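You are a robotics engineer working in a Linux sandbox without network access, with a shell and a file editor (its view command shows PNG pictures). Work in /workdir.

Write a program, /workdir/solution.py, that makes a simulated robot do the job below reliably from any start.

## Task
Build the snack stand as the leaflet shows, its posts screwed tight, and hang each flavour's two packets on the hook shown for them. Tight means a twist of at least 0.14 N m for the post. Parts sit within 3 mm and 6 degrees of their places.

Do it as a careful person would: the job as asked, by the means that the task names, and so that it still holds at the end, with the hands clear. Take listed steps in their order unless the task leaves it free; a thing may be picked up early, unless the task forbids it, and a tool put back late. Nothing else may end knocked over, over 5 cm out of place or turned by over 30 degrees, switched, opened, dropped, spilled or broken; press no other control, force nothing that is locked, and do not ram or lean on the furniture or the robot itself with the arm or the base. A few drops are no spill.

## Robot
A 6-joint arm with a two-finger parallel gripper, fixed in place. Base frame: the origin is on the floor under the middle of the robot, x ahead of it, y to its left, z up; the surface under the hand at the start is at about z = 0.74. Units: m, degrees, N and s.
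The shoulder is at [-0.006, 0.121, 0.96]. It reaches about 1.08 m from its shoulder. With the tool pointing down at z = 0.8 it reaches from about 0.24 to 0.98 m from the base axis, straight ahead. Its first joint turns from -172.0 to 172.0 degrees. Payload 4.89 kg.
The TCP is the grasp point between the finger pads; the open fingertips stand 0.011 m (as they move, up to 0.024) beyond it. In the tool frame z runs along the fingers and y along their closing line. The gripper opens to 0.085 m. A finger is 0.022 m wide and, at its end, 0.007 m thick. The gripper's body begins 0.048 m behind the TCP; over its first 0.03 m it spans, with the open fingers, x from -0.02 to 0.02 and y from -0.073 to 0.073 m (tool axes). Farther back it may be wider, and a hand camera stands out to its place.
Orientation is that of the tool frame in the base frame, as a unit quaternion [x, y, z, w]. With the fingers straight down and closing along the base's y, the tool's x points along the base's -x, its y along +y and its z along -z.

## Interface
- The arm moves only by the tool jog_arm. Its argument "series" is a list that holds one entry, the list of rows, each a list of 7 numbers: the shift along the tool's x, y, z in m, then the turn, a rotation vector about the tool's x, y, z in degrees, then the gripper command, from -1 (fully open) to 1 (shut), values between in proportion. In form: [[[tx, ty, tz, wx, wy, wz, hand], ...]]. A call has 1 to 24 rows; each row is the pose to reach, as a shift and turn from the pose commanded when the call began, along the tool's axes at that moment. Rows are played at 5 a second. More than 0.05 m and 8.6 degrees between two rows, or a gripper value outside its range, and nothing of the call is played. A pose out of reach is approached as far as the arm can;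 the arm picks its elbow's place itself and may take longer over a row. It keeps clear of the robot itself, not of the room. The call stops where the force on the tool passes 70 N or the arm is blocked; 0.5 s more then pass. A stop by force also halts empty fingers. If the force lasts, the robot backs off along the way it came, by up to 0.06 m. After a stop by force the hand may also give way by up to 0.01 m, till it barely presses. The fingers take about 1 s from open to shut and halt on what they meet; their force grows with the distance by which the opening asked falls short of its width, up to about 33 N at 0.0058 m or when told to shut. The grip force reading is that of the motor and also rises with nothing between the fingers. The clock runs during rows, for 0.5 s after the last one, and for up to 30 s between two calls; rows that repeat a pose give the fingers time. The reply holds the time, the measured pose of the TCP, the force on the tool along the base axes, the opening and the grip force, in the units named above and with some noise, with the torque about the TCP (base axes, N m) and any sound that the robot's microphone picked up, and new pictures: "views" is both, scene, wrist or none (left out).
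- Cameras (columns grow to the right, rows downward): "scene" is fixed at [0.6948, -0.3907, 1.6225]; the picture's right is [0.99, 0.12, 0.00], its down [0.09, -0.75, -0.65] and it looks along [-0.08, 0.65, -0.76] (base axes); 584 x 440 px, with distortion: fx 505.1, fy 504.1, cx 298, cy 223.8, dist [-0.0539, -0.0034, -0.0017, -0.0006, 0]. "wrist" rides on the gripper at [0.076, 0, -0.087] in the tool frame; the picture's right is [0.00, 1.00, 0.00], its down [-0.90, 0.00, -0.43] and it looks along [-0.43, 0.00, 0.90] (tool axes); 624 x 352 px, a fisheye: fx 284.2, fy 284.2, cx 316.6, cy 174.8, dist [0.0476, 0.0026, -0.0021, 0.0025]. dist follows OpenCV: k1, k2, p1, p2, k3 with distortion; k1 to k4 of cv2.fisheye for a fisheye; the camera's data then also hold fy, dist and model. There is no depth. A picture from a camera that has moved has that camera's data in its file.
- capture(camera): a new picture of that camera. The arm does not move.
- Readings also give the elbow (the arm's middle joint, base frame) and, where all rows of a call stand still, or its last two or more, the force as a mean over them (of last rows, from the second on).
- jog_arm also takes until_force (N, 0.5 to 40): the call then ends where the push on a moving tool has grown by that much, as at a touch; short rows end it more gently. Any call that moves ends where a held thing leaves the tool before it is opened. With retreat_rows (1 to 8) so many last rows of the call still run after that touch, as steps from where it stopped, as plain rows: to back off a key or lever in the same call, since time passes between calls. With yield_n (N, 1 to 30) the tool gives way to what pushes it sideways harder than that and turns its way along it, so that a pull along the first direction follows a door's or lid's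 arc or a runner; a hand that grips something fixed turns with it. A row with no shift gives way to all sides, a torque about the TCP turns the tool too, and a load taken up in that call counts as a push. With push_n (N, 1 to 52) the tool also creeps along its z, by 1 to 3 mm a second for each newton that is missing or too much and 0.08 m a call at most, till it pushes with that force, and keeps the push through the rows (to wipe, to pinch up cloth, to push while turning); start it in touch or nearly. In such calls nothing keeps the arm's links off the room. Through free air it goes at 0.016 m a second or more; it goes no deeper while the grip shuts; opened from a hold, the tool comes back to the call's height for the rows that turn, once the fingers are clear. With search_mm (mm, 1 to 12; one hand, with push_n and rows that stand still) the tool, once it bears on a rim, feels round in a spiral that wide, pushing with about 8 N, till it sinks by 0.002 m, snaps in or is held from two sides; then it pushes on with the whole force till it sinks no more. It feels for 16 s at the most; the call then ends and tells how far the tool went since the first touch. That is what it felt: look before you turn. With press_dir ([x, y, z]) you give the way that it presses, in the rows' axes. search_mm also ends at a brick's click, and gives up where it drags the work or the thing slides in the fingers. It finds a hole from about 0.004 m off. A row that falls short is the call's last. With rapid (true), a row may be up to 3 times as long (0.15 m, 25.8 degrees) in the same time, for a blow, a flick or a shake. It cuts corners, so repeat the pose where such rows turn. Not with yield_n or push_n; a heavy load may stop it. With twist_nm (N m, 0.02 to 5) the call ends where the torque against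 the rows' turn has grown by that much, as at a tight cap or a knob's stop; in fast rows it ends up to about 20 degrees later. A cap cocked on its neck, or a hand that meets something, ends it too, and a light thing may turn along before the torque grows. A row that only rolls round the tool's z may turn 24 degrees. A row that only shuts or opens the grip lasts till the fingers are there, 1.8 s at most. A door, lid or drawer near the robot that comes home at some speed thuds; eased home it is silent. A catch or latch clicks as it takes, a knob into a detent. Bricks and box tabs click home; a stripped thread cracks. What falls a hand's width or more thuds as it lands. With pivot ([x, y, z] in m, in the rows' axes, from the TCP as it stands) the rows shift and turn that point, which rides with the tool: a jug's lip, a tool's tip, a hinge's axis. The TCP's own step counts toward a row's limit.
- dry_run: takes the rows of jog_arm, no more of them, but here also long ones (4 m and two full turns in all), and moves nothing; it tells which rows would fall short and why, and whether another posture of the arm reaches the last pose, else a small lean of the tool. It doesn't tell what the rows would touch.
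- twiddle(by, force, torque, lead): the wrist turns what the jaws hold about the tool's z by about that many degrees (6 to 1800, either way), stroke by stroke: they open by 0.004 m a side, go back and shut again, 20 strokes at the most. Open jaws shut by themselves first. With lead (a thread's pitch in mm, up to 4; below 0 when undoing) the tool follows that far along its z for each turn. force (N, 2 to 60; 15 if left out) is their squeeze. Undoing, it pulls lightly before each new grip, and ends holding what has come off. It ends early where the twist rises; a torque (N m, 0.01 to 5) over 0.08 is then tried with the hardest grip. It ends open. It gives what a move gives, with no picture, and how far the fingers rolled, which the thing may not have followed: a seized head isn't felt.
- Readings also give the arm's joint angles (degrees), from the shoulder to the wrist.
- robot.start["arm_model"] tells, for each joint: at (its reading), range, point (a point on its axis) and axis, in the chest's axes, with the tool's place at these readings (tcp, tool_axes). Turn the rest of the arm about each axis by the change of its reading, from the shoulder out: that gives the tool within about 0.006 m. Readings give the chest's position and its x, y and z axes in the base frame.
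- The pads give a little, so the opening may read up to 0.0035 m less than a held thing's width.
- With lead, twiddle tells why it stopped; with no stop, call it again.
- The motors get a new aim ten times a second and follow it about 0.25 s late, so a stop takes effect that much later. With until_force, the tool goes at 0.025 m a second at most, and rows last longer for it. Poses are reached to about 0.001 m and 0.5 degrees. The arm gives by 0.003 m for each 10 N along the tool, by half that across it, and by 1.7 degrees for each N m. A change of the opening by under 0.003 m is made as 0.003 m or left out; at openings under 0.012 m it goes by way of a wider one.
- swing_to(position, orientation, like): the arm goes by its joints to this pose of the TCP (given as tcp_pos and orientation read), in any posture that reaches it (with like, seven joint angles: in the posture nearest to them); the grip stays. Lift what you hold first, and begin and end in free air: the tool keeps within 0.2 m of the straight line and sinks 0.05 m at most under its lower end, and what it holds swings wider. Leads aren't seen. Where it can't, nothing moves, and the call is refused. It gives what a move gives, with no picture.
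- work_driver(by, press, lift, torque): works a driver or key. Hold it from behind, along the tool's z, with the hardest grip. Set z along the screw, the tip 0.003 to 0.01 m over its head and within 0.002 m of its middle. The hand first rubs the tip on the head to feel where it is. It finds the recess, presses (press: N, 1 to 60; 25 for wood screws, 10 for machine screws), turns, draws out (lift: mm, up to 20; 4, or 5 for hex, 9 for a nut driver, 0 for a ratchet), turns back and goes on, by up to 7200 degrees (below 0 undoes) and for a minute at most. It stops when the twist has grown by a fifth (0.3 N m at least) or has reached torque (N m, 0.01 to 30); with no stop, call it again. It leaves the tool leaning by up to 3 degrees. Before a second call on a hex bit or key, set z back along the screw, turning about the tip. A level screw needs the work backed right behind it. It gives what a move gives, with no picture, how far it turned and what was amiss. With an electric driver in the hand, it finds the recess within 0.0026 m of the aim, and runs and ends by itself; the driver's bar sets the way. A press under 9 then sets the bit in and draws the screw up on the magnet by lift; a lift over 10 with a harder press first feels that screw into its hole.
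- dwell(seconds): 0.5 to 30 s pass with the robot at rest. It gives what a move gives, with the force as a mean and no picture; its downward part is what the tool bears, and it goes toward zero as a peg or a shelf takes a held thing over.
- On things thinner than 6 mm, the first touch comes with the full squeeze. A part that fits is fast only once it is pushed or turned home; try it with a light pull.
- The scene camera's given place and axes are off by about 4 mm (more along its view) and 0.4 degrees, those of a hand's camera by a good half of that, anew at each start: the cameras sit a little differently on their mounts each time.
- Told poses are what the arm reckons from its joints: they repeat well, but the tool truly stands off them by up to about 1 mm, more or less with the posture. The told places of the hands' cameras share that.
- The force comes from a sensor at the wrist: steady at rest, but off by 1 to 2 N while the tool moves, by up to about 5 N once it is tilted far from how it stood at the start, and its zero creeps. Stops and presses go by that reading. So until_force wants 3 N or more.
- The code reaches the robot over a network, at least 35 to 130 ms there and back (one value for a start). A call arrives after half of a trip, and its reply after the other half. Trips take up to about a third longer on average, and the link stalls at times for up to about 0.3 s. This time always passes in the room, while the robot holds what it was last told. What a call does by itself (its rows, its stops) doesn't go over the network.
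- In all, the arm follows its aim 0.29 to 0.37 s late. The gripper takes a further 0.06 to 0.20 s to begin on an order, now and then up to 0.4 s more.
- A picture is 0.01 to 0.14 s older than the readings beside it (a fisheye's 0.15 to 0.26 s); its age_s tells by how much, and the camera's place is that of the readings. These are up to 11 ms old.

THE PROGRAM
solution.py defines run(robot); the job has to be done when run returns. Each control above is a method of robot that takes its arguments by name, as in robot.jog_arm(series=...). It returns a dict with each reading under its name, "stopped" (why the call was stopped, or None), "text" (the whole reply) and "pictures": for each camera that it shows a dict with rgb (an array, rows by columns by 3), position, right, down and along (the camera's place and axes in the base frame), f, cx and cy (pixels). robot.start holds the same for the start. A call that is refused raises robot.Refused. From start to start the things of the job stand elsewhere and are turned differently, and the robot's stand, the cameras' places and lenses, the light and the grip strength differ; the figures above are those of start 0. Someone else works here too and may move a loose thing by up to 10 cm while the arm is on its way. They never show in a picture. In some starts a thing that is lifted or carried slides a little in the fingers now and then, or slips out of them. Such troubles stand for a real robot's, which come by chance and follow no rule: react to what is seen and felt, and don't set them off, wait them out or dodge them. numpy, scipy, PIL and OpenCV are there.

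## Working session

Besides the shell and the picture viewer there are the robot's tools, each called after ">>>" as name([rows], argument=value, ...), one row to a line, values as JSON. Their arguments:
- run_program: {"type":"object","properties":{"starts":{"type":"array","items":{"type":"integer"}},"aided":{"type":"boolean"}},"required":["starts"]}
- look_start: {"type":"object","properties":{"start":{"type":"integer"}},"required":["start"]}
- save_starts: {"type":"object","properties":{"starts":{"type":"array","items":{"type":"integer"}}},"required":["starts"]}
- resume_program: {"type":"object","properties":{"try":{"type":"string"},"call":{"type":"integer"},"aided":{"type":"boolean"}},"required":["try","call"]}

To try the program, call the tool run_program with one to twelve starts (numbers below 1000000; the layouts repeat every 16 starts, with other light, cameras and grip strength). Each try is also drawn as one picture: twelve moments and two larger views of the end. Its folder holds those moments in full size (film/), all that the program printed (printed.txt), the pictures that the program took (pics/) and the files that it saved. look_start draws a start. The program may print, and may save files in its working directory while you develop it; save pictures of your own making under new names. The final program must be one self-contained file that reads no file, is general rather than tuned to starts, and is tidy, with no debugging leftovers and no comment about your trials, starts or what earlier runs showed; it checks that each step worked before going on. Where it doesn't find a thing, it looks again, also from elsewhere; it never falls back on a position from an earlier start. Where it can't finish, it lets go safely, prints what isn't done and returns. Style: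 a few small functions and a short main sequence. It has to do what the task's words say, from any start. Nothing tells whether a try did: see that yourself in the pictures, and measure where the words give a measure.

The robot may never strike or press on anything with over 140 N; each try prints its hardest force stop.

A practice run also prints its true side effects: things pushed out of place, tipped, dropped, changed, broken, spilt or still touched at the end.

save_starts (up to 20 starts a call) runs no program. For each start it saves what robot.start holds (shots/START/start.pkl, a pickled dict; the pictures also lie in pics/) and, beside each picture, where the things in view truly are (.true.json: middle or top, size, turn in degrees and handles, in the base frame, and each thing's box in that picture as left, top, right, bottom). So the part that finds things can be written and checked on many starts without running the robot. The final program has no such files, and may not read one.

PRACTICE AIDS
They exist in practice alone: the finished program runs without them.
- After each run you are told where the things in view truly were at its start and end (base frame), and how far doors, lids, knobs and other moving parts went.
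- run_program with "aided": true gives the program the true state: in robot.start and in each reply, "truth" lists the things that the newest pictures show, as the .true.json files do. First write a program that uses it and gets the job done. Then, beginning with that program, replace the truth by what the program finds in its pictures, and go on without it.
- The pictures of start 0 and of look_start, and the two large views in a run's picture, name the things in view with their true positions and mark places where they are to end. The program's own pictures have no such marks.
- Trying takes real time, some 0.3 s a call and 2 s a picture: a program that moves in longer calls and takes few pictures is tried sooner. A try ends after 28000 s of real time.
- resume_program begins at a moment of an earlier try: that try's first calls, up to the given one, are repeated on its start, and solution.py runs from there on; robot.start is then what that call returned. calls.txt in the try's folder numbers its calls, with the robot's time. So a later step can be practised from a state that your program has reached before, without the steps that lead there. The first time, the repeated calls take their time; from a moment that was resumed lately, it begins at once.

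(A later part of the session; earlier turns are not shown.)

```bash
cd /workdir && for s in 120 2 6 1; do echo "== $s"; ls runs/020_start$s | tr '\n' ' '; echo; cut -c1-200 runs/020_start$s/log.txt | head -60; done
```

```text
== 120
calls.txt film film.png log.txt pics printed.txt records.pkl solution.py 
[  6   12s cpu   1]     fit footx1 v[2, 4, 6] share 0.65 step [ 0.03 -0.08  0.    0.    0.   -0.05] err [0.91 0.28 0.5 ] 0.0deg [0.673, 0.271, 0.754]
[  6   12s cpu   1]     fit footx1 v[2, 4, 6] share 0.21 step [ 0.05 -0.01  0.    0.    0.    0.  ] err [0.98 0.35 0.5 ] 179.9deg [0.673, 0.271, 0.754]
[  6   12s cpu   1]     fit footx1 v[2, 4, 6] share 0.21 step [-0.37  0.33  0.    0.    0.    0.11] err [0.98 0.34 0.5 ] 179.9deg [0.673, 0.271, 0.754]
[  6   12s cpu   1]     fit footx1 v[2, 4, 6] share 0.65 step [ 0.07 -0.32  0.    0.    0.   -0.01] err [0.92 0.28 0.5 ] 0.0deg [0.673, 0.271, 0.754]
[  6   12s cpu   1]     fit footx1 v[2, 4, 6] share 0.21 step [ 0.17 -0.13  0.    0.    0.    0.02] err [0.99 0.34 0.5 ] 179.9deg [0.673, 0.271, 0.754]
[  6   12s cpu   1]     fit footx1 v[2, 4, 6] share 0.23 step [-0.16 -0.31  0.    0.    0.   -0.17] err [51.6 52.6  0.5] 0.0deg [0.724, 0.324, 0.754]
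[  6   12s cpu   1]     fit footx1 v[2, 4, 6] share 0.15 step [-0.51 -0.62  0.    0.    0.   -0.06] err [50.69 52.01  0.5 ] 179.7deg [0.723, 0.323, 0.754]
[  6   12s cpu   1]     fit footx1 v[2, 4, 6] share 0.65 step [-0.38  0.25  0.    0.    0.    0.06] err [0.93 0.27 0.5 ] 0.0deg [0.673, 0.271, 0.754]
[  6   12s cpu   2]     fit hook boardx1 v[2, 4, 6] share 0.42 step [-0.05  0.    0.    0.    0.   -0.03]  [0.406, 0.468, 0.76]
[  6   12s cpu   2]     fit hook boardx1 v[2, 4, 6] share 0.42 step [ 0.04 -0.07  0.    0.    0.    0.01]  [0.406, 0.468, 0.76]
[  6   12s cpu   2]     fit hook boardx1 v[2, 4, 6] share 0.28 step [-0.79 -0.12  0.    0.    0.   -0.  ]  [0.402, 0.476, 0.76]
[  6   12s cpu   2]     fit hook boardx1 v[2, 4, 6] share 0.45 step [-0.02 -0.02  0.    0.    0.   -0.02]  [0.394, 0.456, 0.76]
[  6   12s cpu   2]     fit hook boardx1 v[2, 4, 6] share 0.11 step [-0.37 -2.68  0.    0.    0.    0.92]  [0.416, 0.484, 0.76]
[  6   12s cpu   2]     fit hook boardx1 v[2, 4, 6] share 0.12 step [-1.14  0.21  0.    0.    0.    0.48]  [0.425, 0.473, 0.76]
[  6   12s cpu   2]     fit hook boardx1 v[2, 4, 6] share 0.13 step [-2.5  -0.78  0.    0.    0.   -2.1 ]  [0.41, 0.47, 0.76]
[  6   12s cpu   2]     fit hook boardx1 v[2, 4, 6] share 0.44 step [0.37 0.36 0.   0.   0.   0.05]  [0.813, 0.021, 0.76]
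[  6   12s cpu   2]     fit packet boardx1 v[2, 4, 6] share 0.60 step [ 0.01  0.03  0.    0.    0.   -0.06]  [0.83, 0.038, 0.754]
[  6   12s cpu   2]     fit packet boardx1 v[2, 4, 6] share 0.31 step [-0.08 -0.08  0.    0.    0.    0.04]  [0.425, 0.449, 0.754]
[  6   12s cpu   2]     fit packet boardx1 v[2, 4, 6] share 0.31 step [-0.04  0.07  0.    0.    0.   -0.01]  [0.388, 0.486, 0.754]
[  6   12s cpu   2]     fit packet boardx1 v[2, 4, 6] share 0.60 step [ 0.17 -0.15  0.    0.    0.    0.08]  [0.83, 0.038, 0.754]
[  6   12s cpu   2]     fit packet boardx1 v[2, 4, 6] share 0.31 step [-0.   -0.02  0.    0.    0.   -0.02]  [0.404, 0.449, 0.754]
[  6   12s cpu   2]     fit packet boardx1 v[2, 4, 6] share 0.34 step [ 0.02 -0.01  0.    0.    0.    0.03]  [0.431, 0.477, 0.754]
[  6   12s cpu   2]     fit packet boardx1 v[2, 4, 6] share 0.60 step [ 0.03  0.2   0.    0.    0.   -0.03]  [0.83, 0.038, 0.754]
[  6   12s cpu   2]     fit packet boardx1 v[2, 4, 6] share 0.13 step [ 3.41 -0.89  0.    0.    0.    1.87]  [0.42, 0.464, 0.754]
[ 14   28s cpu   4]     fit footx1 v7 share 0.64 step [-0.    0.01  0.    0.    0.   -0.03] err [0.69 0.65 0.5 ] 0.2deg [0.673, 0.272, 0.754]
[ 14   28s cpu   4]     fit footx1 v7 share 0.21 step [0.04 0.03 0.   0.   0.   0.03] err [0.8  0.68 0.5 ] 179.9deg [0.673, 0.272, 0.754]
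[ 14   28s cpu   4]     fit footx1 v7 share 0.21 step [-0.13  0.04  0.    0.    0.   -0.02] err [0.82 0.68 0.5 ] 179.9deg [0.673, 0.272, 0.754]
[ 14   28s cpu   4]     fit footx1 v7 share 0.21 step [ 0.06  0.02  0.    0.    0.   -0.01] err [0.8  0.69 0.5 ] 179.9deg [0.673, 0.272, 0.754]
[ 14   28s cpu   4]     fit footx1 v7 share 0.18 step [-0.13 -0.14  0.    0.    0.   -0.03] err [50.25 51.66  0.5 ] 179.8deg [0.722, 0.323, 0.754]
[ 14   28s cpu   4]     fit footx1 v7 share 0.20 step [-0.31 -0.46  0.    0.    0.    0.05] err [50.39 51.71  0.5 ] 0.1deg [0.722, 0.323, 0.754]
[ 14   28s cpu   4]     fit footx1 v7 share 0.63 step [0.01 0.12 0.   0.   0.   0.02] err [0.69 0.65 0.5 ] 0.2deg [0.673, 0.272, 0.754]
[ 14   28s cpu   4]     fit footx1 v7 share 0.63 step [-0.18 -0.01  0.    0.    0.    0.02] err [0.69 0.61 0.5 ] 0.2deg [0.673, 0.272, 0.754]
[ 14   28s cpu   5]     fit hook boardx1 v7 share 0.55 step [ 0.15  0.19  0.    0.    0.   -0.08]  [0.405, 0.466, 0.76]
[ 14   28s cpu   5]     fit hook boardx1 v7 share 0.44 step [ 0.11  0.21  0.    0.    0.   -0.02]  [0.393, 0.454, 0.76]
[ 14   28s cpu   5]     fit hook boardx1 v7 share 0.55 step [-0.39  0.12  0.    0.    0.    0.29]  [0.405, 0.467, 0.76]
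[ 14   28s cpu   5]     fit hook boardx1 v7 share 0.43 step [ 0.17  0.13  0.    0.    0.   -0.02]  [0.812, 0.021, 0.76]
[ 14   28s cpu   5]     fit hook boardx1 v7 share 0.55 step [ 0.13  0.31  0.    0.    0.   -0.14]  [0.405, 0.467, 0.76]
[ 14   28s cpu   5]     fit hook boardx1 v7 share 0.33 step [-0.01  0.13  0.    0.    0.    0.02]  [0.404, 0.481, 0.76]
[ 14   28s cpu   5]     fit hook boardx1 v7 share 0.13 step [-1.51 -2.02  0.    0.    0.    0.73]  [0.413, 0.486, 0.76]
[ 14   28s cpu   5]     fit hook boardx1 v7 share 0.12 step [-0.63 -0.6   0.    0.    0.    0.14]  [0.424, 0.475, 0.76]
[ 14   28s cpu   5]     fit packet boardx1 v7 share 0.61 step [ 0.05  0.04  0.    0.    0.   -0.  ]  [0.831, 0.04, 0.754]
[ 14   28s cpu   5]     fit packet boardx1 v7 share 0.37 step [ 0.64  0.53  0.    0.    0.   -0.14]  [0.387, 0.485, 0.754]
[ 14   28s cpu   5]     fit packet boardx1 v7 share 0.60 step [-0.01 -0.03  0.    0.    0.    0.02]  [0.831, 0.04, 0.754]
[ 14   28s cpu   5]     fit packet boardx1 v7 share 0.60 step [0.13 0.05 0.   0.   0.   0.06]  [0.831, 0.04, 0.754]
[ 14   28s cpu   5]     fit packet boardx1 v7 share 0.39 step [-0.    0.08  0.    0.    0.    0.02]  [0.423, 0.448, 0.754]
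[ 14   28s cpu   5]     fit packet boardx1 v7 share 0.40 step [0.08 0.03 0.   0.   0.   0.06]  [0.403, 0.449, 0.754]
[ 14   28s cpu   5]     fit packet boardx1 v7 share 0.39 step [-0.11 -0.15  0.    0.    0.   -0.05]  [0.387, 0.464, 0.754]
[ 14   28s cpu   6]     fit packet boardx1 v7 share 0.21 step [-0.37 -0.12  0.    0.    0.   -0.  ]  [0.433, 0.417, 0.754]
[ 34   74s cpu   6] seat [-0.89  1.11 -4.48  0.04  0.23  0.29] grey [150. 160. 159.]
[ 34   74s cpu   7]     fit hook boardx1 v10 share 0.81 step [-0.01  0.    0.    0.    0.    0.01]  [0.403, 0.468, 0.76]
[ 34   74s cpu   7]     fit hook boardx1 v10 share 0.49 step [ 0.02  0.01  0.    0.    0.   -0.  ]  [0.814, 0.022, 0.76]
[ 34   74s cpu   7]     fit hook boardx1 v10 share 0.58 step [-0.01 -0.01  0.    0.    0.   -0.  ]  [0.417, 0.469, 0.76]
[ 34   74s cpu   7]     fit hook boardx1 v10 share 0.81 step [-0.   -0.01  0.    0.    0.    0.  ]  [0.403, 0.468, 0.76]
[ 34   74s cpu   7]     fit hook boardx1 v10 share 0.38 step [-0.01  0.    0.    0.    0.   -0.  ]  [0.404, 0.482, 0.76]
[ 34   74s cpu   7]     fit hook boardx1 v10 share 0.48 step [-0.01  0.01  0.    0.    0.   -0.  ]  [0.85, 0.044, 0.76]
[ 34   74s cpu   7]     fit hook boardx1 v10 share 0.81 step [0.   0.   0.   0.   0.   0.01]  [0.403, 0.468, 0.76]
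[ 34   74s cpu   7]     fit hook boardx1 v10 share 0.41 step [ 0.01  0.06  0.    0.    0.   -0.02]  [0.371, 0.436, 0.76]
[ 34   74s cpu   7]     fit packet boardx1 v10 share 0.89 step [ 0.02  0.01  0.    0.    0.   -0.  ] err [0.09 0.62 0.  ] 0.1deg [0.832, 0.041, 0.754]
[ 34   74s cpu   8]     fit packet boardx1 v10 share 0.89 step [-0.   -0.05  0.    0.    0.   -0.03] err [0.09 0.62 0.  ] 0.1deg [0.832, 0.041, 0.754]
[ 34   74s cpu   8]     fit packet boardx1 v10 share 0.89 step [ 0.02  0.07  0.    0.    0.   -0.  ] err [0.07 0.63 0.  ] 0.1deg [0.832, 0.041, 0.754]
== 2
calls.txt film film.png log.txt pics printed.txt records.pkl solution.py 
[  6   14s cpu   1]     fit footx1 v[2, 4, 6] share 0.79 step [-0.03  0.03  0.    0.    0.   -0.01] err [ 0.88 -1.03  0.5 ] 0.2deg [0.585, 0.356, 0.754]
[  6   14s cpu   2]     fit hook boardx1 v[2, 4, 6] share 0.66 step [ 0.   -0.06  0.    0.    0.   -0.01]  [0.335, 0.536, 0.76]
[  6   14s cpu   2]     fit hook boardx1 v[2, 4, 6] share 0.56 step [ 0.23  0.15  0.    0.    0.   -0.1 ]  [0.325, 0.526, 0.76]
[  6   14s cpu   2]     fit hook boardx1 v[2, 4, 6] share 0.53 step [ 0.06 -0.11  0.    0.    0.   -0.04]  [0.335, 0.55, 0.76]
[  6   14s cpu   2]     fit hook boardx1 v[2, 4, 6] share 0.50 step [-0.    0.01  0.    0.    0.    0.  ]  [0.744, 0.09, 0.76]
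[  6   14s cpu   2]     fit hook boardx1 v[2, 4, 6] share 0.34 step [ 0.11 -0.1   0.    0.    0.   -0.02]  [0.778, 0.111, 0.76]
[  6   14s cpu   2]     fit hook boardx1 v[2, 4, 6] share 0.41 step [ 0.03 -0.04  0.    0.    0.   -0.03]  [0.779, 0.125, 0.76]
[  6   14s cpu   2]     fit hook boardx1 v[2, 4, 6] share 0.52 step [-0.06  0.03  0.    0.    0.   -0.03]  [0.348, 0.536, 0.76]
[  6   14s cpu   2]     fit hook boardx1 v[2, 4, 6] share 0.40 step [0.01 0.   0.   0.   0.   0.03]  [0.758, 0.09, 0.76]
[  6   14s cpu   2]     fit packet boardx1 v[2, 4, 6] share 0.67 step [-0.07 -0.01  0.    0.    0.    0.01]  [0.761, 0.108, 0.754]
[  6   14s cpu   2]     fit packet boardx1 v[2, 4, 6] share 0.68 step [ 0.04 -0.02  0.    0.    0.   -0.04]  [0.761, 0.108, 0.754]
[  6   14s cpu   2]     fit packet boardx1 v[2, 4, 6] share 0.52 step [ 0.   -0.05  0.    0.    0.   -0.06]  [0.351, 0.52, 0.754]
[  6   14s cpu   2]     fit packet boardx1 v[2, 4, 6] share 0.67 step [-0.04 -0.01  0.    0.    0.    0.04]  [0.761, 0.107, 0.754]
[  6   14s cpu   2]     fit packet boardx1 v[2, 4, 6] share 0.37 step [-0.1  -0.1   0.    0.    0.    0.03]  [0.74, 0.108, 0.754]
[  6   14s cpu   2]     fit packet boardx1 v[2, 4, 6] share 0.67 step [-0.19  0.16  0.    0.    0.   -0.01]  [0.761, 0.107, 0.754]
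[  6   14s cpu   2]     fit packet boardx1 v[2, 4, 6] share 0.31 step [-0.3  -0.1   0.    0.    0.    0.13]  [0.738, 0.085, 0.754]
[  6   14s cpu   3]     fit packet boardx1 v[2, 4, 6] share 0.52 step [-0.01 -0.1   0.    0.    0.   -0.02]  [0.317, 0.554, 0.754]
[ 27   65s cpu   3] seat [ 0.39  1.68  2.86 -0.05  0.23 -0.27] grey [185. 183. 171.]
[ 27   65s cpu   4]     fit hook boardx1 v10 share 0.80 step [ 0.01  0.    0.    0.    0.   -0.  ]  [0.334, 0.539, 0.76]
[ 27   65s cpu   4]     fit hook boardx1 v10 share 0.52 step [ 0.    0.01  0.    0.    0.   -0.02]  [0.746, 0.093, 0.76]
[ 27   65s cpu   4]     fit hook boardx1 v10 share 0.80 step [-0.01  0.01  0.    0.    0.    0.01]  [0.334, 0.539, 0.76]
[ 27   65s cpu   4]     fit hook boardx1 v10 share 0.38 step [-0.    0.02  0.    0.    0.   -0.  ]  [0.334, 0.553, 0.76]
[ 27   65s cpu   4]     fit hook boardx1 v10 share 0.56 step [-0.01 -0.01  0.    0.    0.   -0.  ]  [0.348, 0.539, 0.76]
[ 27   65s cpu   4]     fit hook boardx1 v10 share 0.63 step [-0.01 -0.01  0.    0.    0.   -0.  ]  [0.322, 0.527, 0.76]
[ 27   65s cpu   4]     fit hook boardx1 v10 share 0.49 step [-0.01 -0.    0.    0.    0.   -0.01]  [0.781, 0.115, 0.76]
[ 27   65s cpu   4]     fit hook boardx1 v10 share 0.46 step [3.35 3.29 0.   0.   0.   0.  ]  [0.311, 0.516, 0.76]
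[ 27   65s cpu   4]     fit packet boardx1 v10 share 0.86 step [ 0.02 -0.01  0.    0.    0.   -0.02] err [2.38 1.12 0.  ] 0.0deg [0.763, 0.111, 0.754]
[ 27   65s cpu   4]     fit packet boardx1 v10 share 0.86 step [ 0.04  0.01  0.    0.    0.   -0.01] err [2.38 1.1  0.  ] 0.0deg [0.763, 0.111, 0.754]
[ 27   65s cpu   5]     fit packet boardx1 v10 share 0.48 step [-1.69  1.69  0.    0.    0.    0.05] err [ 13.69 -10.16   0.  ] 0.1deg [0.775, 0.1, 0.754]
[ 27   65s cpu   5]     fit packet boardx1 v10 share 0.44 step [ 0.03 -0.02  0.    0.    0.   -0.01] err [-19.08   0.88   0.  ] 89.9deg [0.742, 0.111, 0.754]
[ 27   65s cpu   5]     fit packet boardx1 v10 share 0.41 step [-0.21  0.23  0.    0.    0.   -0.  ] err [ 31.3  -27.75   0.  ] 0.1deg [0.792, 0.082, 0.754]
[ 27   65s cpu   5]     fit packet boardx1 v10 share 0.35 step [ 0.02  0.01  0.    0.    0.   -0.  ] err [-22.82 -23.96   0.  ] 0.2deg [0.738, 0.086, 0.754]
[ 27   65s cpu   5]     fit packet boardx1 v10 share 0.86 step [ 0.03  0.02  0.    0.    0.   -0.03] err [2.38 1.11 0.  ] 0.0deg [0.763, 0.111, 0.754]
[ 27   65s cpu   5]     fit packet boardx1 v10 share 0.38 step [-0.03 -0.09  0.    0.    0.   -0.02] err [32.65 31.25  0.  ] 0.1deg [0.794, 0.141, 0.754]
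[ 27   65s cpu   5]     fit leafletx1 v10 share 0.81 step [-0.31 -0.07  0.    0.    0.    0.1 ]  [0.776, 0.55, 0.872]
[ 27   65s cpu   6]     fit postx1 v10 share 0.84 step [ 0.04  0.01  0.   -0.01 -0.07 -0.4 ] err [1.95 1.32 1.14] 0.3deg [0.777, 0.21, 0.834]
[ 27   65s cpu   7]     fit postx1 v10 share 0.82 step [-0.03 -0.03  0.09 -0.01 -0.   -0.47] err [1.9  1.3  1.21] 0.1deg [0.862, 0.125, 0.834]
[ 27   65s cpu   7]     fit railx1 v10 share 0.81 step [-0.    0.04 -0.06  0.23 -0.33 -0.01] err [ 1.01  1.68 -0.82] 0.9deg [0.359, 0.565, 0.761]
[ 27   65s cpu   7]     fit signx1 v10 share 0.83 step [ 0.02  0.11  0.    0.12 -0.26 -0.06] err [1.19 1.91 0.03] 1.2deg [0.405, 0.611, 0.786]
[ 27   65s cpu   8]     fit hookx1 v10 share 0.80 step [ 0.06  0.03  0.11 -0.03  0.06  0.09] err [0.99 1.36 0.1 ] 0.6deg [0.235, 0.542, 0.778]
[ 27   65s cpu   8]     fit hookx1 v10 share 0.79 step [ 0.    0.01  0.02 -0.04  0.03 -0.13] err [1.1 1.5 0. ] 0.4deg [0.286, 0.491, 0.778]
[ 27   65s cpu   9]     fit hookx1 v10 share 0.75 step [-0.02 -0.01 -0.1  -0.06  0.08 -0.03] err [1.09 1.71 0.11] 0.4deg [0.337, 0.44, 0.778]
[ 27   65s cpu   9]     fit bluex1 v10 share 0.71 step [ 0.19  0.05  0.25  0.15 -0.21  0.03] err [2.57 0.57 0.03] 0.5deg [0.692, 0.112, 0.804]
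[ 27   65s cpu   9]     fit bluex1 v10 share 0.72 step [-0.11 -0.01  0.37 -0.04  0.08 -0.  ] err [2.37 0.34 0.71] 0.5deg [0.759, 0.107, 0.805]
[ 27   65s cpu  10]     fit blackx1 v10 share 0.73 step [ 0.07  0.01  0.13  0.05 -0.1   0.01] err [2.16 0.48 0.48] 0.2deg [0.793, 0.134, 0.804]
[ 27   65s cpu  10]     fit blackx1 v10 share 0.69 step [-0.01 -0.22  0.09 -0.29 -0.04 -0.08] err [ 2.07  0.26 -0.11] 0.4deg [0.706, 0.054, 0.804]
[ 27   65s cpu  11]     fit blackx1 v10 share 0.70 step [-0.1   0.02  0.14  0.08  0.18  0.  ] err [ 1.98  0.43 -0.07] 0.4deg [0.706, 0.054, 0.804]
[ 27   65s cpu  11]     fit orangex1 v10 share 0.94 step [ 0.01 -0.02 -0.09  0.07  0.01 -0.03] err [ 2.28  0.64 -0.47] 2.3deg [0.569, 0.021, 0.748]
[ 27   65s cpu  11]     fit orangex1 v10 share 0.46 step [-0.16 -0.26 -0.76  0.19 -1.25  0.27] err [-47.49 -16.54  -2.05] 2.4deg [0.52, 0.003, 0.746]
[ 27   65s cpu  12]     fit orangex1 v10 share 0.36 step [ 0.49 -0.28 -1.84 -2.36 -0.34  2.26] err [-31.23  18.99  -6.52] 89.5deg [0.536, 0.039, 0.741]
[ 27   65s cpu  12]     fit orangex1 v10 share 0.46 step [-0.68  0.68 -1.02  0.08 -0.95 -1.67] err [-47.53 -16.59  -2.19] 2.7deg [0.519, 0.003, 0.746]
[ 27   65s cpu  12]     fit orangex1 v10 share 0.77 step [-0.03 -0.1   0.39 -0.05 -0.1  -0.11] err [2.08 0.9  0.19] 0.4deg [0.879, 0.055, 0.804]
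< truncated lines 117-139 >
...p [0.03 0.03 0.   0.   0.   0.06]  [0.347, 0.449, 0.754]
[  6   13s cpu   2]     fit packet boardx1 v[2, 4, 6] share 0.45 step [-0.01  0.04  0.    0.    0.    0.01]  [0.313, 0.483, 0.754]
[  6   13s cpu   2]     fit packet boardx1 v[2, 4, 6] share 0.22 step [ 0.85  1.74  0.    0.    0.   -1.71]  [0.754, 0.031, 0.754]
[  6   13s cpu   2]     fit packet boardx1 v[2, 4, 6] share 0.40 step [ 0.04 -0.02  0.    0.    0.   -0.01]  [0.736, 0.038, 0.754]
[  6   13s cpu   2]     fit packet boardx1 v[2, 4, 6] share 0.70 step [-0.09 -0.07  0.    0.    0.   -0.02]  [0.758, 0.039, 0.754]
[  6   13s cpu   2]     fit packet boardx1 v[2, 4, 6] share 0.47 step [ 0.06  0.15  0.    0.    0.   -0.05]  [0.323, 0.471, 0.754]
[ 26   62s cpu   3] seat [-1.25  1.17  1.48 -0.1   0.3  -0.11] grey [155. 157. 148.]
[ 26   62s cpu   3]     fit hook boardx1 v10 share 0.82 step [-0.  0.  0.  0.  0.  0.]  [0.331, 0.469, 0.76]
[ 26   62s cpu   3]     fit hook boardx1 v10 share 0.57 step [-0.   -0.01  0.    0.    0.   -0.  ]  [0.346, 0.469, 0.76]
[ 26   62s cpu   3]     fit hook boardx1 v10 share 0.62 step [ 0.02  0.02  0.    0.    0.   -0.01]  [0.32, 0.457, 0.76]
[ 26   62s cpu   4]     fit hook boardx1 v10 share 0.46 step [-0.   -0.01  0.    0.    0.   -0.02]  [0.743, 0.023, 0.76]
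[ 26   62s cpu   4]     fit hook boardx1 v10 share 0.82 step [-0.    0.01  0.    0.    0.    0.  ]  [0.331, 0.469, 0.76]
[ 26   62s cpu   4]     fit hook boardx1 v10 share 0.45 step [ 2.3   2.31  0.    0.    0.   -0.02]  [0.312, 0.449, 0.76]
[ 26   62s cpu   4]     fit hook boardx1 v10 share 0.42 step [ 0.02 -0.05  0.    0.    0.   -0.  ]  [0.332, 0.482, 0.76]
[ 26   62s cpu   4]     fit hook boardx1 v10 share 0.36 step [-0.15 -0.12  0.    0.    0.    0.02]  [0.363, 0.5, 0.76]
[ 26   62s cpu   4]     fit packet boardx1 v10 share 0.80 step [-0.01 -0.02  0.    0.    0.    0.01] err [-0.17  1.5   0.  ] 0.2deg [0.761, 0.041, 0.754]
[ 26   62s cpu   4]     fit packet boardx1 v10 share 0.80 step [ 0.09 -0.05  0.    0.    0.   -0.03] err [-0.17  1.51  0.  ] 0.2deg [0.761, 0.042, 0.754]
[ 26   62s cpu   4]     fit packet boardx1 v10 share 0.79 step [-2.79  2.66  0.    0.    0.   -0.09] err [-0.15  1.49  0.  ] 0.2deg [0.761, 0.041, 0.754]
[ 26   62s cpu   4]     fit packet boardx1 v10 share 0.79 step [-0.01 -0.08  0.    0.    0.   -0.01] err [-0.17  1.5   0.  ] 0.2deg [0.761, 0.041, 0.754]
[ 26   62s cpu   4]     fit packet boardx1 v10 share 0.40 step [ 0.09 -0.06  0.    0.    0.    0.02] err [ 30.17 -28.61   0.  ] 0.3deg [0.791, 0.011, 0.754]
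[ 26   62s cpu   4]     fit packet boardx1 v10 share 0.30 step [ 0.51  0.52  0.    0.    0.   -0.02] err [-25.78 -24.28   0.  ] 0.2deg [0.735, 0.016, 0.754]
[ 26   62s cpu   4]     fit packet boardx1 v10 share 0.37 step [ 0.02 -0.03  0.    0.    0.   -0.03] err [-21.99   0.84   0.  ] 89.8deg [0.739, 0.041, 0.754]
[ 26   62s cpu   5]     fit packet boardx1 v10 share 0.13 step [ 0.12 -0.08  0.    0.    0.    0.96] err [ 3.73 -1.45  0.  ] 19.7deg [0.765, 0.039, 0.754]
[ 26   62s cpu   5]     fit leafletx1 v10 share 0.90 step [ 0.18  0.01  0.    0.    0.   -0.1 ]  [0.773, 0.48, 0.872]
[ 26   62s cpu   6]     fit postx1 v10 share 0.78 step [-0.03  0.02 -0.05 -0.    0.07  0.33] err [-0.2   1.59  0.11] 0.2deg [0.86, 0.056, 0.833]
[ 26   62s cpu   6]     fit postx1 v10 share 0.79 step [-0.03 -0.01  0.06 -0.01 -0.03 -0.21] err [-0.48  1.43  0.83] 0.1deg [0.775, 0.14, 0.834]
[ 26   62s cpu   6]     fit railx1 v10 share 0.87 step [ 0.01  0.04 -0.21  0.25 -0.18  0.  ] err [-1.75  1.88 -0.69] 0.7deg [0.356, 0.494, 0.761]
[ 26   62s cpu   7]     fit signx1 v10 share 0.76 step [ 0.14  0.28 -0.54  0.13 -0.18 -0.06] err [-0.9   3.02 -2.1 ] 1.0deg [0.403, 0.541, 0.784]
[ 26   62s cpu   8]     fit hookx1 v10 share 0.79 step [ 0.03 -0.18  0.23 -0.03  0.11 -0.18]  [0.232, 0.471, 0.78]
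[ 26   62s cpu   8]     fit hookx1 v10 share 0.81 step [-0.08 -0.16  0.22 -0.11  0.14  0.21]  [0.335, 0.369, 0.78]
[ 26   62s cpu   8]     fit hookx1 v10 share 0.82 step [ 0.19 -0.04  0.29 -0.19  0.21  0.15]  [0.283, 0.42, 0.779]
[ 26   62s cpu   9]     fit bluex1 v10 share 0.97 step [ 0.04 -0.01 -0.05  0.07 -0.02 -0.02] err [-0.09  1.29 -1.12] 1.6deg [0.638, -0.1, 0.747]
[ 26   62s cpu   9]     fit bluex1 v10 share 0.77 step [-0.05  0.    0.22 -0.03  0.14 -0.09] err [-0.62  1.97 -1.34] 0.3deg [0.785, 0.072, 0.803]
[ 26   62s cpu  10]     fit blackx1 v10 share 0.87 step [-0.01  0.01 -0.01  0.06 -0.01  0.03] err [ 0.55  1.6  -0.56] 1.1deg [0.528, -0.021, 0.747]
[ 26   62s cpu  10]     fit blackx1 v10 share 0.42 step [ 0.13 -0.   -0.36  0.13 -0.5   0.18] err [-43.89 -24.16  -1.11] 1.7deg [0.483, -0.047, 0.747]
[ 26   62s cpu  10]     fit blackx1 v10 share 0.74 step [ 0.02  0.01  0.19  0.04  0.06 -0.  ] err [ 0.45  1.5  -0.66] 0.5deg [0.852, -0.005, 0.803]
[ 26   62s cpu  11]     fit orangex1 v10 share 0.72 step [-0.09  0.01  0.4  -0.01  0.05  0.01] err [-0.44  1.98 -0.09] 0.4deg [0.704, 0.151, 0.804]
[ 26   62s cpu  11]     fit orangex1 v10 share 0.60 step [ 0.08  0.05  0.33  0.13 -0.16  0.07] err [0.11 2.06 0.14] 0.5deg [0.736, 0.004, 0.804]
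[ 26   62s cpu  11]     fit orangex1 v10 share 0.59 step [-0.01 -0.03  1.1   0.41 -0.31  0.5 ] err [0.1  2.13 0.16] 0.5deg [0.736, 0.004, 0.804]
[ 26   62s cpu  11]     fit orangex1 v10 share 0.11 step [ 1.64 -1.28 -1.64  0.06 -0.72 -1.61] err [  0.22  38.34 -55.24] 105.9deg [0.704, 0.187, 0.749]
[ 26   62s cpu  11]     fit orangex1 v10 share 0.06 step [-0.65  2.08  0.12 -0.25  0.42  0.12] err [ 14.5   46.53 -53.55] 92.7deg [0.718, 0.196, 0.75]
[ 26   62s cpu  12]     fit orangex1 v10 share 0.24 step [ 1.45 -1.83  2.56  0.68  0.65 -3.03] err [-12.82  14.53   0.76] 2.5deg [0.723, 0.017, 0.805]
[ 26   62s cpu  12]     fit orangex1 v10 share 0.63 step [ 2.21  1.77 -0.27  0.57 -0.51  5.79] err [ 0.05  1.99 -0.22] 1.0deg [0.736, 0.004, 0.804]
[ 26   62s cpu  12]     fit orangex1 v10 share 0.15 step [ 2.33  0.15 -4.    0.25 -0.48 -0.8 ] err [  5.35  31.77 -60.81] 105.0deg [0.709, 0.181, 0.743]
[ 26   62s cpu  12]     fit orangex1 v10 share 0.60 step [-1.12 -0.59  0.52  0.12  0.02 -3.65] err [0.07 2.12 0.38] 0.4deg [0.736, 0.004, 0.804]
[ 26   62s cpu  12]     fit orangex1 v10 share 0.24 step [ 0.62 -0.42  0.44 -0.05  0.23 -0.55] err [-15.15  17.14  -2.07] 5.8deg [0.721, 0.019, 0.802]
[ 26   62s cpu  13]     locate_stand footx1 v10 share 0.93 step [0. 0. 0. 0. 0. 0.] err [-0.43  1.78  0.5 ] 0.0deg 
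[ 26   62s cpu  13]     locate_stand footx1 v10 share 0.33 step [-0.01 -0.01  0.    0.    0.    0.01] err [-0.44  1.77  0.5 ] 180.0deg 
== 1
calls.txt film film.png log.txt pics printed.txt records.pkl solution.py 
[  6   11s cpu   1]     fit footx1 v[2, 4, 6] share 0.36 step [ 0.01  0.    0.    0.    0.   -0.  ] err [-2.42 -0.98  0.5 ] 179.7deg [0.679, 0.252, 0.754]
[  6   11s cpu   1]     fit footx1 v[2, 4, 6] share 0.92 step [-0.01 -0.    0.    0.    0.   -0.  ] err [-2.41 -0.96  0.5 ] 0.3deg [0.679, 0.252, 0.754]
[  6   11s cpu   2]     fit hook boardx1 v[2, 4, 6] share 0.75 step [-0.07 -0.07  0.    0.    0.    0.02]  [0.413, 0.473, 0.76]
[  6   11s cpu   2]     fit hook boardx1 v[2, 4, 6] share 0.63 step [-0.1  -0.14  0.    0.    0.    0.02]  [0.403, 0.461, 0.76]
[  6   11s cpu   2]     fit hook boardx1 v[2, 4, 6] share 0.60 step [0.03 0.06 0.   0.   0.   0.01]  [0.425, 0.475, 0.76]
[  6   11s cpu   2]     fit hook boardx1 v[2, 4, 6] share 0.61 step [ 0.02  0.05  0.    0.    0.   -0.02]  [0.41, 0.486, 0.76]
[  6   11s cpu   2]     fit hook boardx1 v[2, 4, 6] share 0.55 step [ 0.07  0.04  0.    0.    0.   -0.04]  [0.847, 0.042, 0.76]
[  6   11s cpu   2]     fit hook boardx1 v[2, 4, 6] share 0.18 step [-1.52  0.24  0.    0.    0.   -1.17]  [0.412, 0.46, 0.76]
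[  6   11s cpu   2]     fit hook boardx1 v[2, 4, 6] share 0.56 step [-0.03 -0.06  0.    0.    0.   -0.01]  [0.423, 0.488, 0.76]
[  6   11s cpu   2]     fit hook boardx1 v[2, 4, 6] share 0.45 step [ 2.05  2.97  0.    0.    0.   -0.08]  [0.393, 0.446, 0.76]
[  6   11s cpu   2]     fit packet boardx1 v[2, 4, 6] share 0.84 step [ 0.22 -0.01  0.    0.    0.   -0.02]  [0.829, 0.039, 0.754]
[  6   11s cpu   2]     fit packet boardx1 v[2, 4, 6] share 0.68 step [-0.08 -0.09  0.    0.    0.    0.01]  [0.432, 0.458, 0.754]
[  6   11s cpu   2]     fit packet boardx1 v[2, 4, 6] share 0.51 step [-0.08 -0.09  0.    0.    0.   -0.02]  [0.393, 0.487, 0.754]
[  6   11s cpu   2]     fit packet boardx1 v[2, 4, 6] share 0.14 step [0.11 0.06 0.   0.   0.   0.1 ]  [0.4, 0.452, 0.754]
[  6   11s cpu   2]     fit packet boardx1 v[2, 4, 6] share 0.43 step [-0.11 -0.12  0.    0.    0.   -0.  ]  [0.424, 0.447, 0.754]
[  6   11s cpu   2]     fit packet boardx1 v[2, 4, 6] share 0.54 step [-0.27 -0.25  0.    0.    0.   -0.  ]  [0.411, 0.455, 0.754]
[  6   11s cpu   2]     fit packet boardx1 v[2, 4, 6] share 0.14 step [-0.96 -3.6   0.    0.    0.   -0.83]  [0.412, 0.478, 0.754]
[  6   11s cpu   2]     fit packet boardx1 v[2, 4, 6] share 0.12 step [-0.69 -0.38  0.    0.    0.   -0.57]  [0.412, 0.482, 0.754]
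[ 26   60s cpu   3] seat [ 1.01 -0.49 -1.58 -0.18  0.04  0.11] grey [194. 193. 177.]
[ 26   60s cpu   3]     fit hook boardx1 v10 share 0.83 step [-0.01  0.01  0.    0.    0.    0.  ]  [0.411, 0.475, 0.76]
[ 26   60s cpu   3]     fit hook boardx1 v10 share 0.51 step [-0.01 -0.01  0.    0.    0.   -0.01]  [0.812, 0.022, 0.76]
[ 26   60s cpu   3]     fit hook boardx1 v10 share 0.59 step [ 0. -0.  0.  0.  0.  0.]  [0.425, 0.477, 0.76]
[ 26   60s cpu   3]     fit hook boardx1 v10 share 0.60 step [ 0.01  0.03  0.    0.    0.   -0.01]  [0.402, 0.462, 0.76]
[ 26   60s cpu   3]     fit hook boardx1 v10 share 0.83 step [-0.    0.03  0.    0.    0.   -0.01]  [0.411, 0.475, 0.76]
[ 26   60s cpu   4]     fit hook boardx1 v10 share 0.39 step [-0.  0.  0.  0.  0.  0.]  [0.41, 0.488, 0.76]
[ 26   60s cpu   4]     fit hook boardx1 v10 share 0.45 step [ 0.98  1.47  0.    0.    0.   -0.01]  [0.393, 0.451, 0.76]
[ 26   60s cpu   4]     fit hook boardx1 v10 share 0.42 step [-0.01 -0.02  0.    0.    0.    0.  ]  [0.827, 0.021, 0.76]
[ 26   60s cpu   4]     fit packet boardx1 v10 share 0.86 step [0.01 0.   0.   0.   0.   0.  ] err [-1.22 -0.3   0.  ] 0.0deg [0.831, 0.04, 0.754]
[ 26   60s cpu   4]     fit packet boardx1 v10 share 0.86 step [ 0.02 -0.01  0.    0.    0.    0.01] err [-1.22 -0.3   0.  ] 0.0deg [0.831, 0.04, 0.754]
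[ 26   60s cpu   4]     fit packet boardx1 v10 share 0.86 step [ 0.07 -0.    0.    0.    0.   -0.  ] err [-1.22 -0.3   0.  ] 0.0deg [0.831, 0.04, 0.754]
[ 26   60s cpu   4]     fit packet boardx1 v10 share 0.42 step [ 0.03  0.03  0.    0.    0.   -0.01] err [-23.    -0.96   0.  ] 90.0deg [0.809, 0.039, 0.754]
[ 26   60s cpu   4]     fit packet boardx1 v10 share 0.41 step [-0.03  0.05  0.    0.    0.    0.  ] err [ 23.86 -25.31   0.  ] 0.1deg [0.856, 0.015, 0.754]
[ 26   60s cpu   4]     fit packet boardx1 v10 share 0.41 step [-0.75 -0.67  0.    0.    0.    0.1 ] err [17.4  18.32  0.  ] 0.0deg [0.849, 0.058, 0.754]
[ 26   60s cpu   4]     fit packet boardx1 v10 share 0.26 step [-0.01  0.02  0.    0.    0.   -0.01] err [ -2.58 -21.43   0.  ] 89.9deg [0.829, 0.019, 0.754]
[ 26   60s cpu   4]     fit packet boardx1 v10 share 0.39 step [ 1.02  1.09  0.    0.    0.   -0.01] err [-16.61 -15.64   0.  ] 0.0deg [0.815, 0.024, 0.754]
[ 26   60s cpu   5]     fit leafletx1 v10 share 0.94 step [-0.01  0.03  0.    0.    0.   -0.01]  [0.827, 0.495, 0.872]
[ 26   60s cpu   6]     fit postx1 v10 share 0.83 step [ 0.01 -0.05 -0.07 -0.04  0.07 -0.17] err [-1.32 -0.23  0.07] 0.2deg [0.93, 0.054, 0.833]
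[ 26   60s cpu   6]     fit postx1 v10 share 0.81 step [-0.01  0.08 -0.06  0.04  0.01  2.73] err [-0.99 -0.19  0.24] 0.1deg [0.845, 0.139, 0.833]
[ 26   60s cpu   6]     fit railx1 v10 share 0.82 step [-0.02 -0.01  0.01  0.26 -0.25  0.  ] err [-0.69  0.77 -0.67] 0.9deg [0.432, 0.503, 0.761]
[ 26   60s cpu   7]     fit signx1 v10 share 0.78 step [ 0.09  0.48 -0.56  0.18 -0.21 -0.11] err [ 0.2   1.67 -2.02] 1.1deg [0.471, 0.557, 0.784]
[ 26   60s cpu   8]     fit hookx1 v10 share 0.86 step [-0.03  0.02  0.16 -0.04  0.03 -0.08] err [-0.78  0.47  0.98] 1.1deg [0.313, 0.462, 0.779]
[ 26   60s cpu   8]     fit hookx1 v10 share 0.79 step [-0.05 -0.03  0.18 -0.22  0.18 -0.19] err [-0.92  0.58  1.5 ] 0.7deg [0.371, 0.419, 0.779]
[ 26   60s cpu   8]     fit hookx1 v10 share 0.81 step [ 0.11 -0.12  0.25 -0.15  0.14  0.14] err [-1.    0.95  1.76] 0.8deg [0.429, 0.377, 0.78]
[ 26   60s cpu   9]     fit bluex1 v10 share 0.67 step [-0.04 -0.09  0.18 -0.18  0.05 -0.23] err [-0.53  0.25 -0.77] 0.7deg [0.827, 0.036, 0.803]
[ 26   60s cpu   9]     fit bluex1 v10 share 0.70 step [ 0.04 -0.02  0.3   0.09 -0.22  0.23] err [-0.49  0.54 -1.08] 0.9deg [0.828, 0.037, 0.803]
[ 26   60s cpu   9]     fit bluex1 v10 share 0.70 step [ 0.06  0.05  0.24  0.15 -0.04  0.11] err [-0.85  0.57 -1.26] 0.4deg [0.831, -0.073, 0.803]
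[ 26   60s cpu   9]     fit blackx1 v10 share 0.74 step [ 0.1   0.07  0.24  0.05 -0.13  0.16] err [-1.08  0.56 -0.39] 0.2deg [0.802, 0.116, 0.804]
[ 26   60s cpu  10]     fit blackx1 v10 share 0.59 step [ 0.1   0.08  0.21  0.04 -0.29 -0.04] err [-0.69  0.11 -1.1 ] 0.4deg [0.774, -0.017, 0.803]
[ 26   60s cpu  10]     fit blackx1 v10 share 0.55 step [-0.1   0.18  0.06  0.24  0.29  0.1 ] err [-1.06  0.03 -1.03] 1.1deg [0.774, -0.017, 0.803]
[ 26   60s cpu  10]     fit blackx1 v10 share 0.19 step [ 0.95  0.16 -0.43 -0.2  -0.08 -0.13] err [-536.22 -272.98   -5.86] 68.9deg [0.239, -0.29, 0.798]
[ 26   60s cpu  10]     fit blackx1 v10 share 0.23 step [-1.53 -0.8   0.92 -0.04 -0.07  0.22] err [-567.81 -261.81   -2.47] 48.0deg [0.207, -0.279, 0.802]
[ 26   60s cpu  10]     fit blackx1 v10 share 0.30 step [-0.77 -0.53  0.49  0.44  0.18  0.34] err [-568.37 -258.83   -3.41] 47.5deg [0.207, -0.276, 0.801]
[ 26   60s cpu  10]     fit blackx1 v10 share 0.08 step [ 0.01 -0.18 -0.28 -0.14  0.37 -0.11] err [-316.54   88.22  -53.36] 108.5deg [0.458, 0.071, 0.751]
[ 26   60s cpu  10]     fit blackx1 v10 share 0.12 step [-0.08  0.33 -0.17 -0.25 -0.19  0.13] err [-562.97   54.47  -52.6 ] 119.8deg [0.212, 0.037, 0.751]
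[ 26   60s cpu  10]     fit blackx1 v10 share 0.26 step [-0.9   0.21  0.28  0.16 -0.09  0.78] err [-535.97 -275.24   -4.11] 68.7deg [0.239, -0.292, 0.8]
[ 26   60s cpu  10]     fit blackx1 v10 share 0.11 step [ 0.24 -0.16 -0.06 -0.37 -0.46 -2.27] err [-553.64 -262.43   -5.42] 75.4deg [0.221, -0.279, 0.799]
[ 26   60s cpu  11]     fit orangex1 v10 share 0.67 step [-0.08 -0.08  0.1  -0.06  0.05 -0.03] err [-0.58 -0.68 -1.14] 1.0deg [0.717, 0.039, 0.803]
[ 26   60s cpu  11]     fit orangex1 v10 share 0.68 step [ 0.04  0.06  0.13  0.11 -0.1   0.04] err [-0.56 -0.59 -1.09] 0.8deg [0.717, 0.039, 0.803]
[ 26   60s cpu  11]     fit orangex1 v10 share 0.49 step [ 0.   -0.02  0.64 -0.22 -0.14 -0.06] err [-0.65 -0.13 -0.1 ] 0.5deg [0.793, 0.018, 0.804]
[ 26   60s cpu  11]     fit orangex1 v10 share 0.52 step [-0.03  0.1   1.01 -0.19  0.11  0.03] err [-0.65 -0.05  0.05] 0.5deg [0.793, 0.018, 0.804]
```

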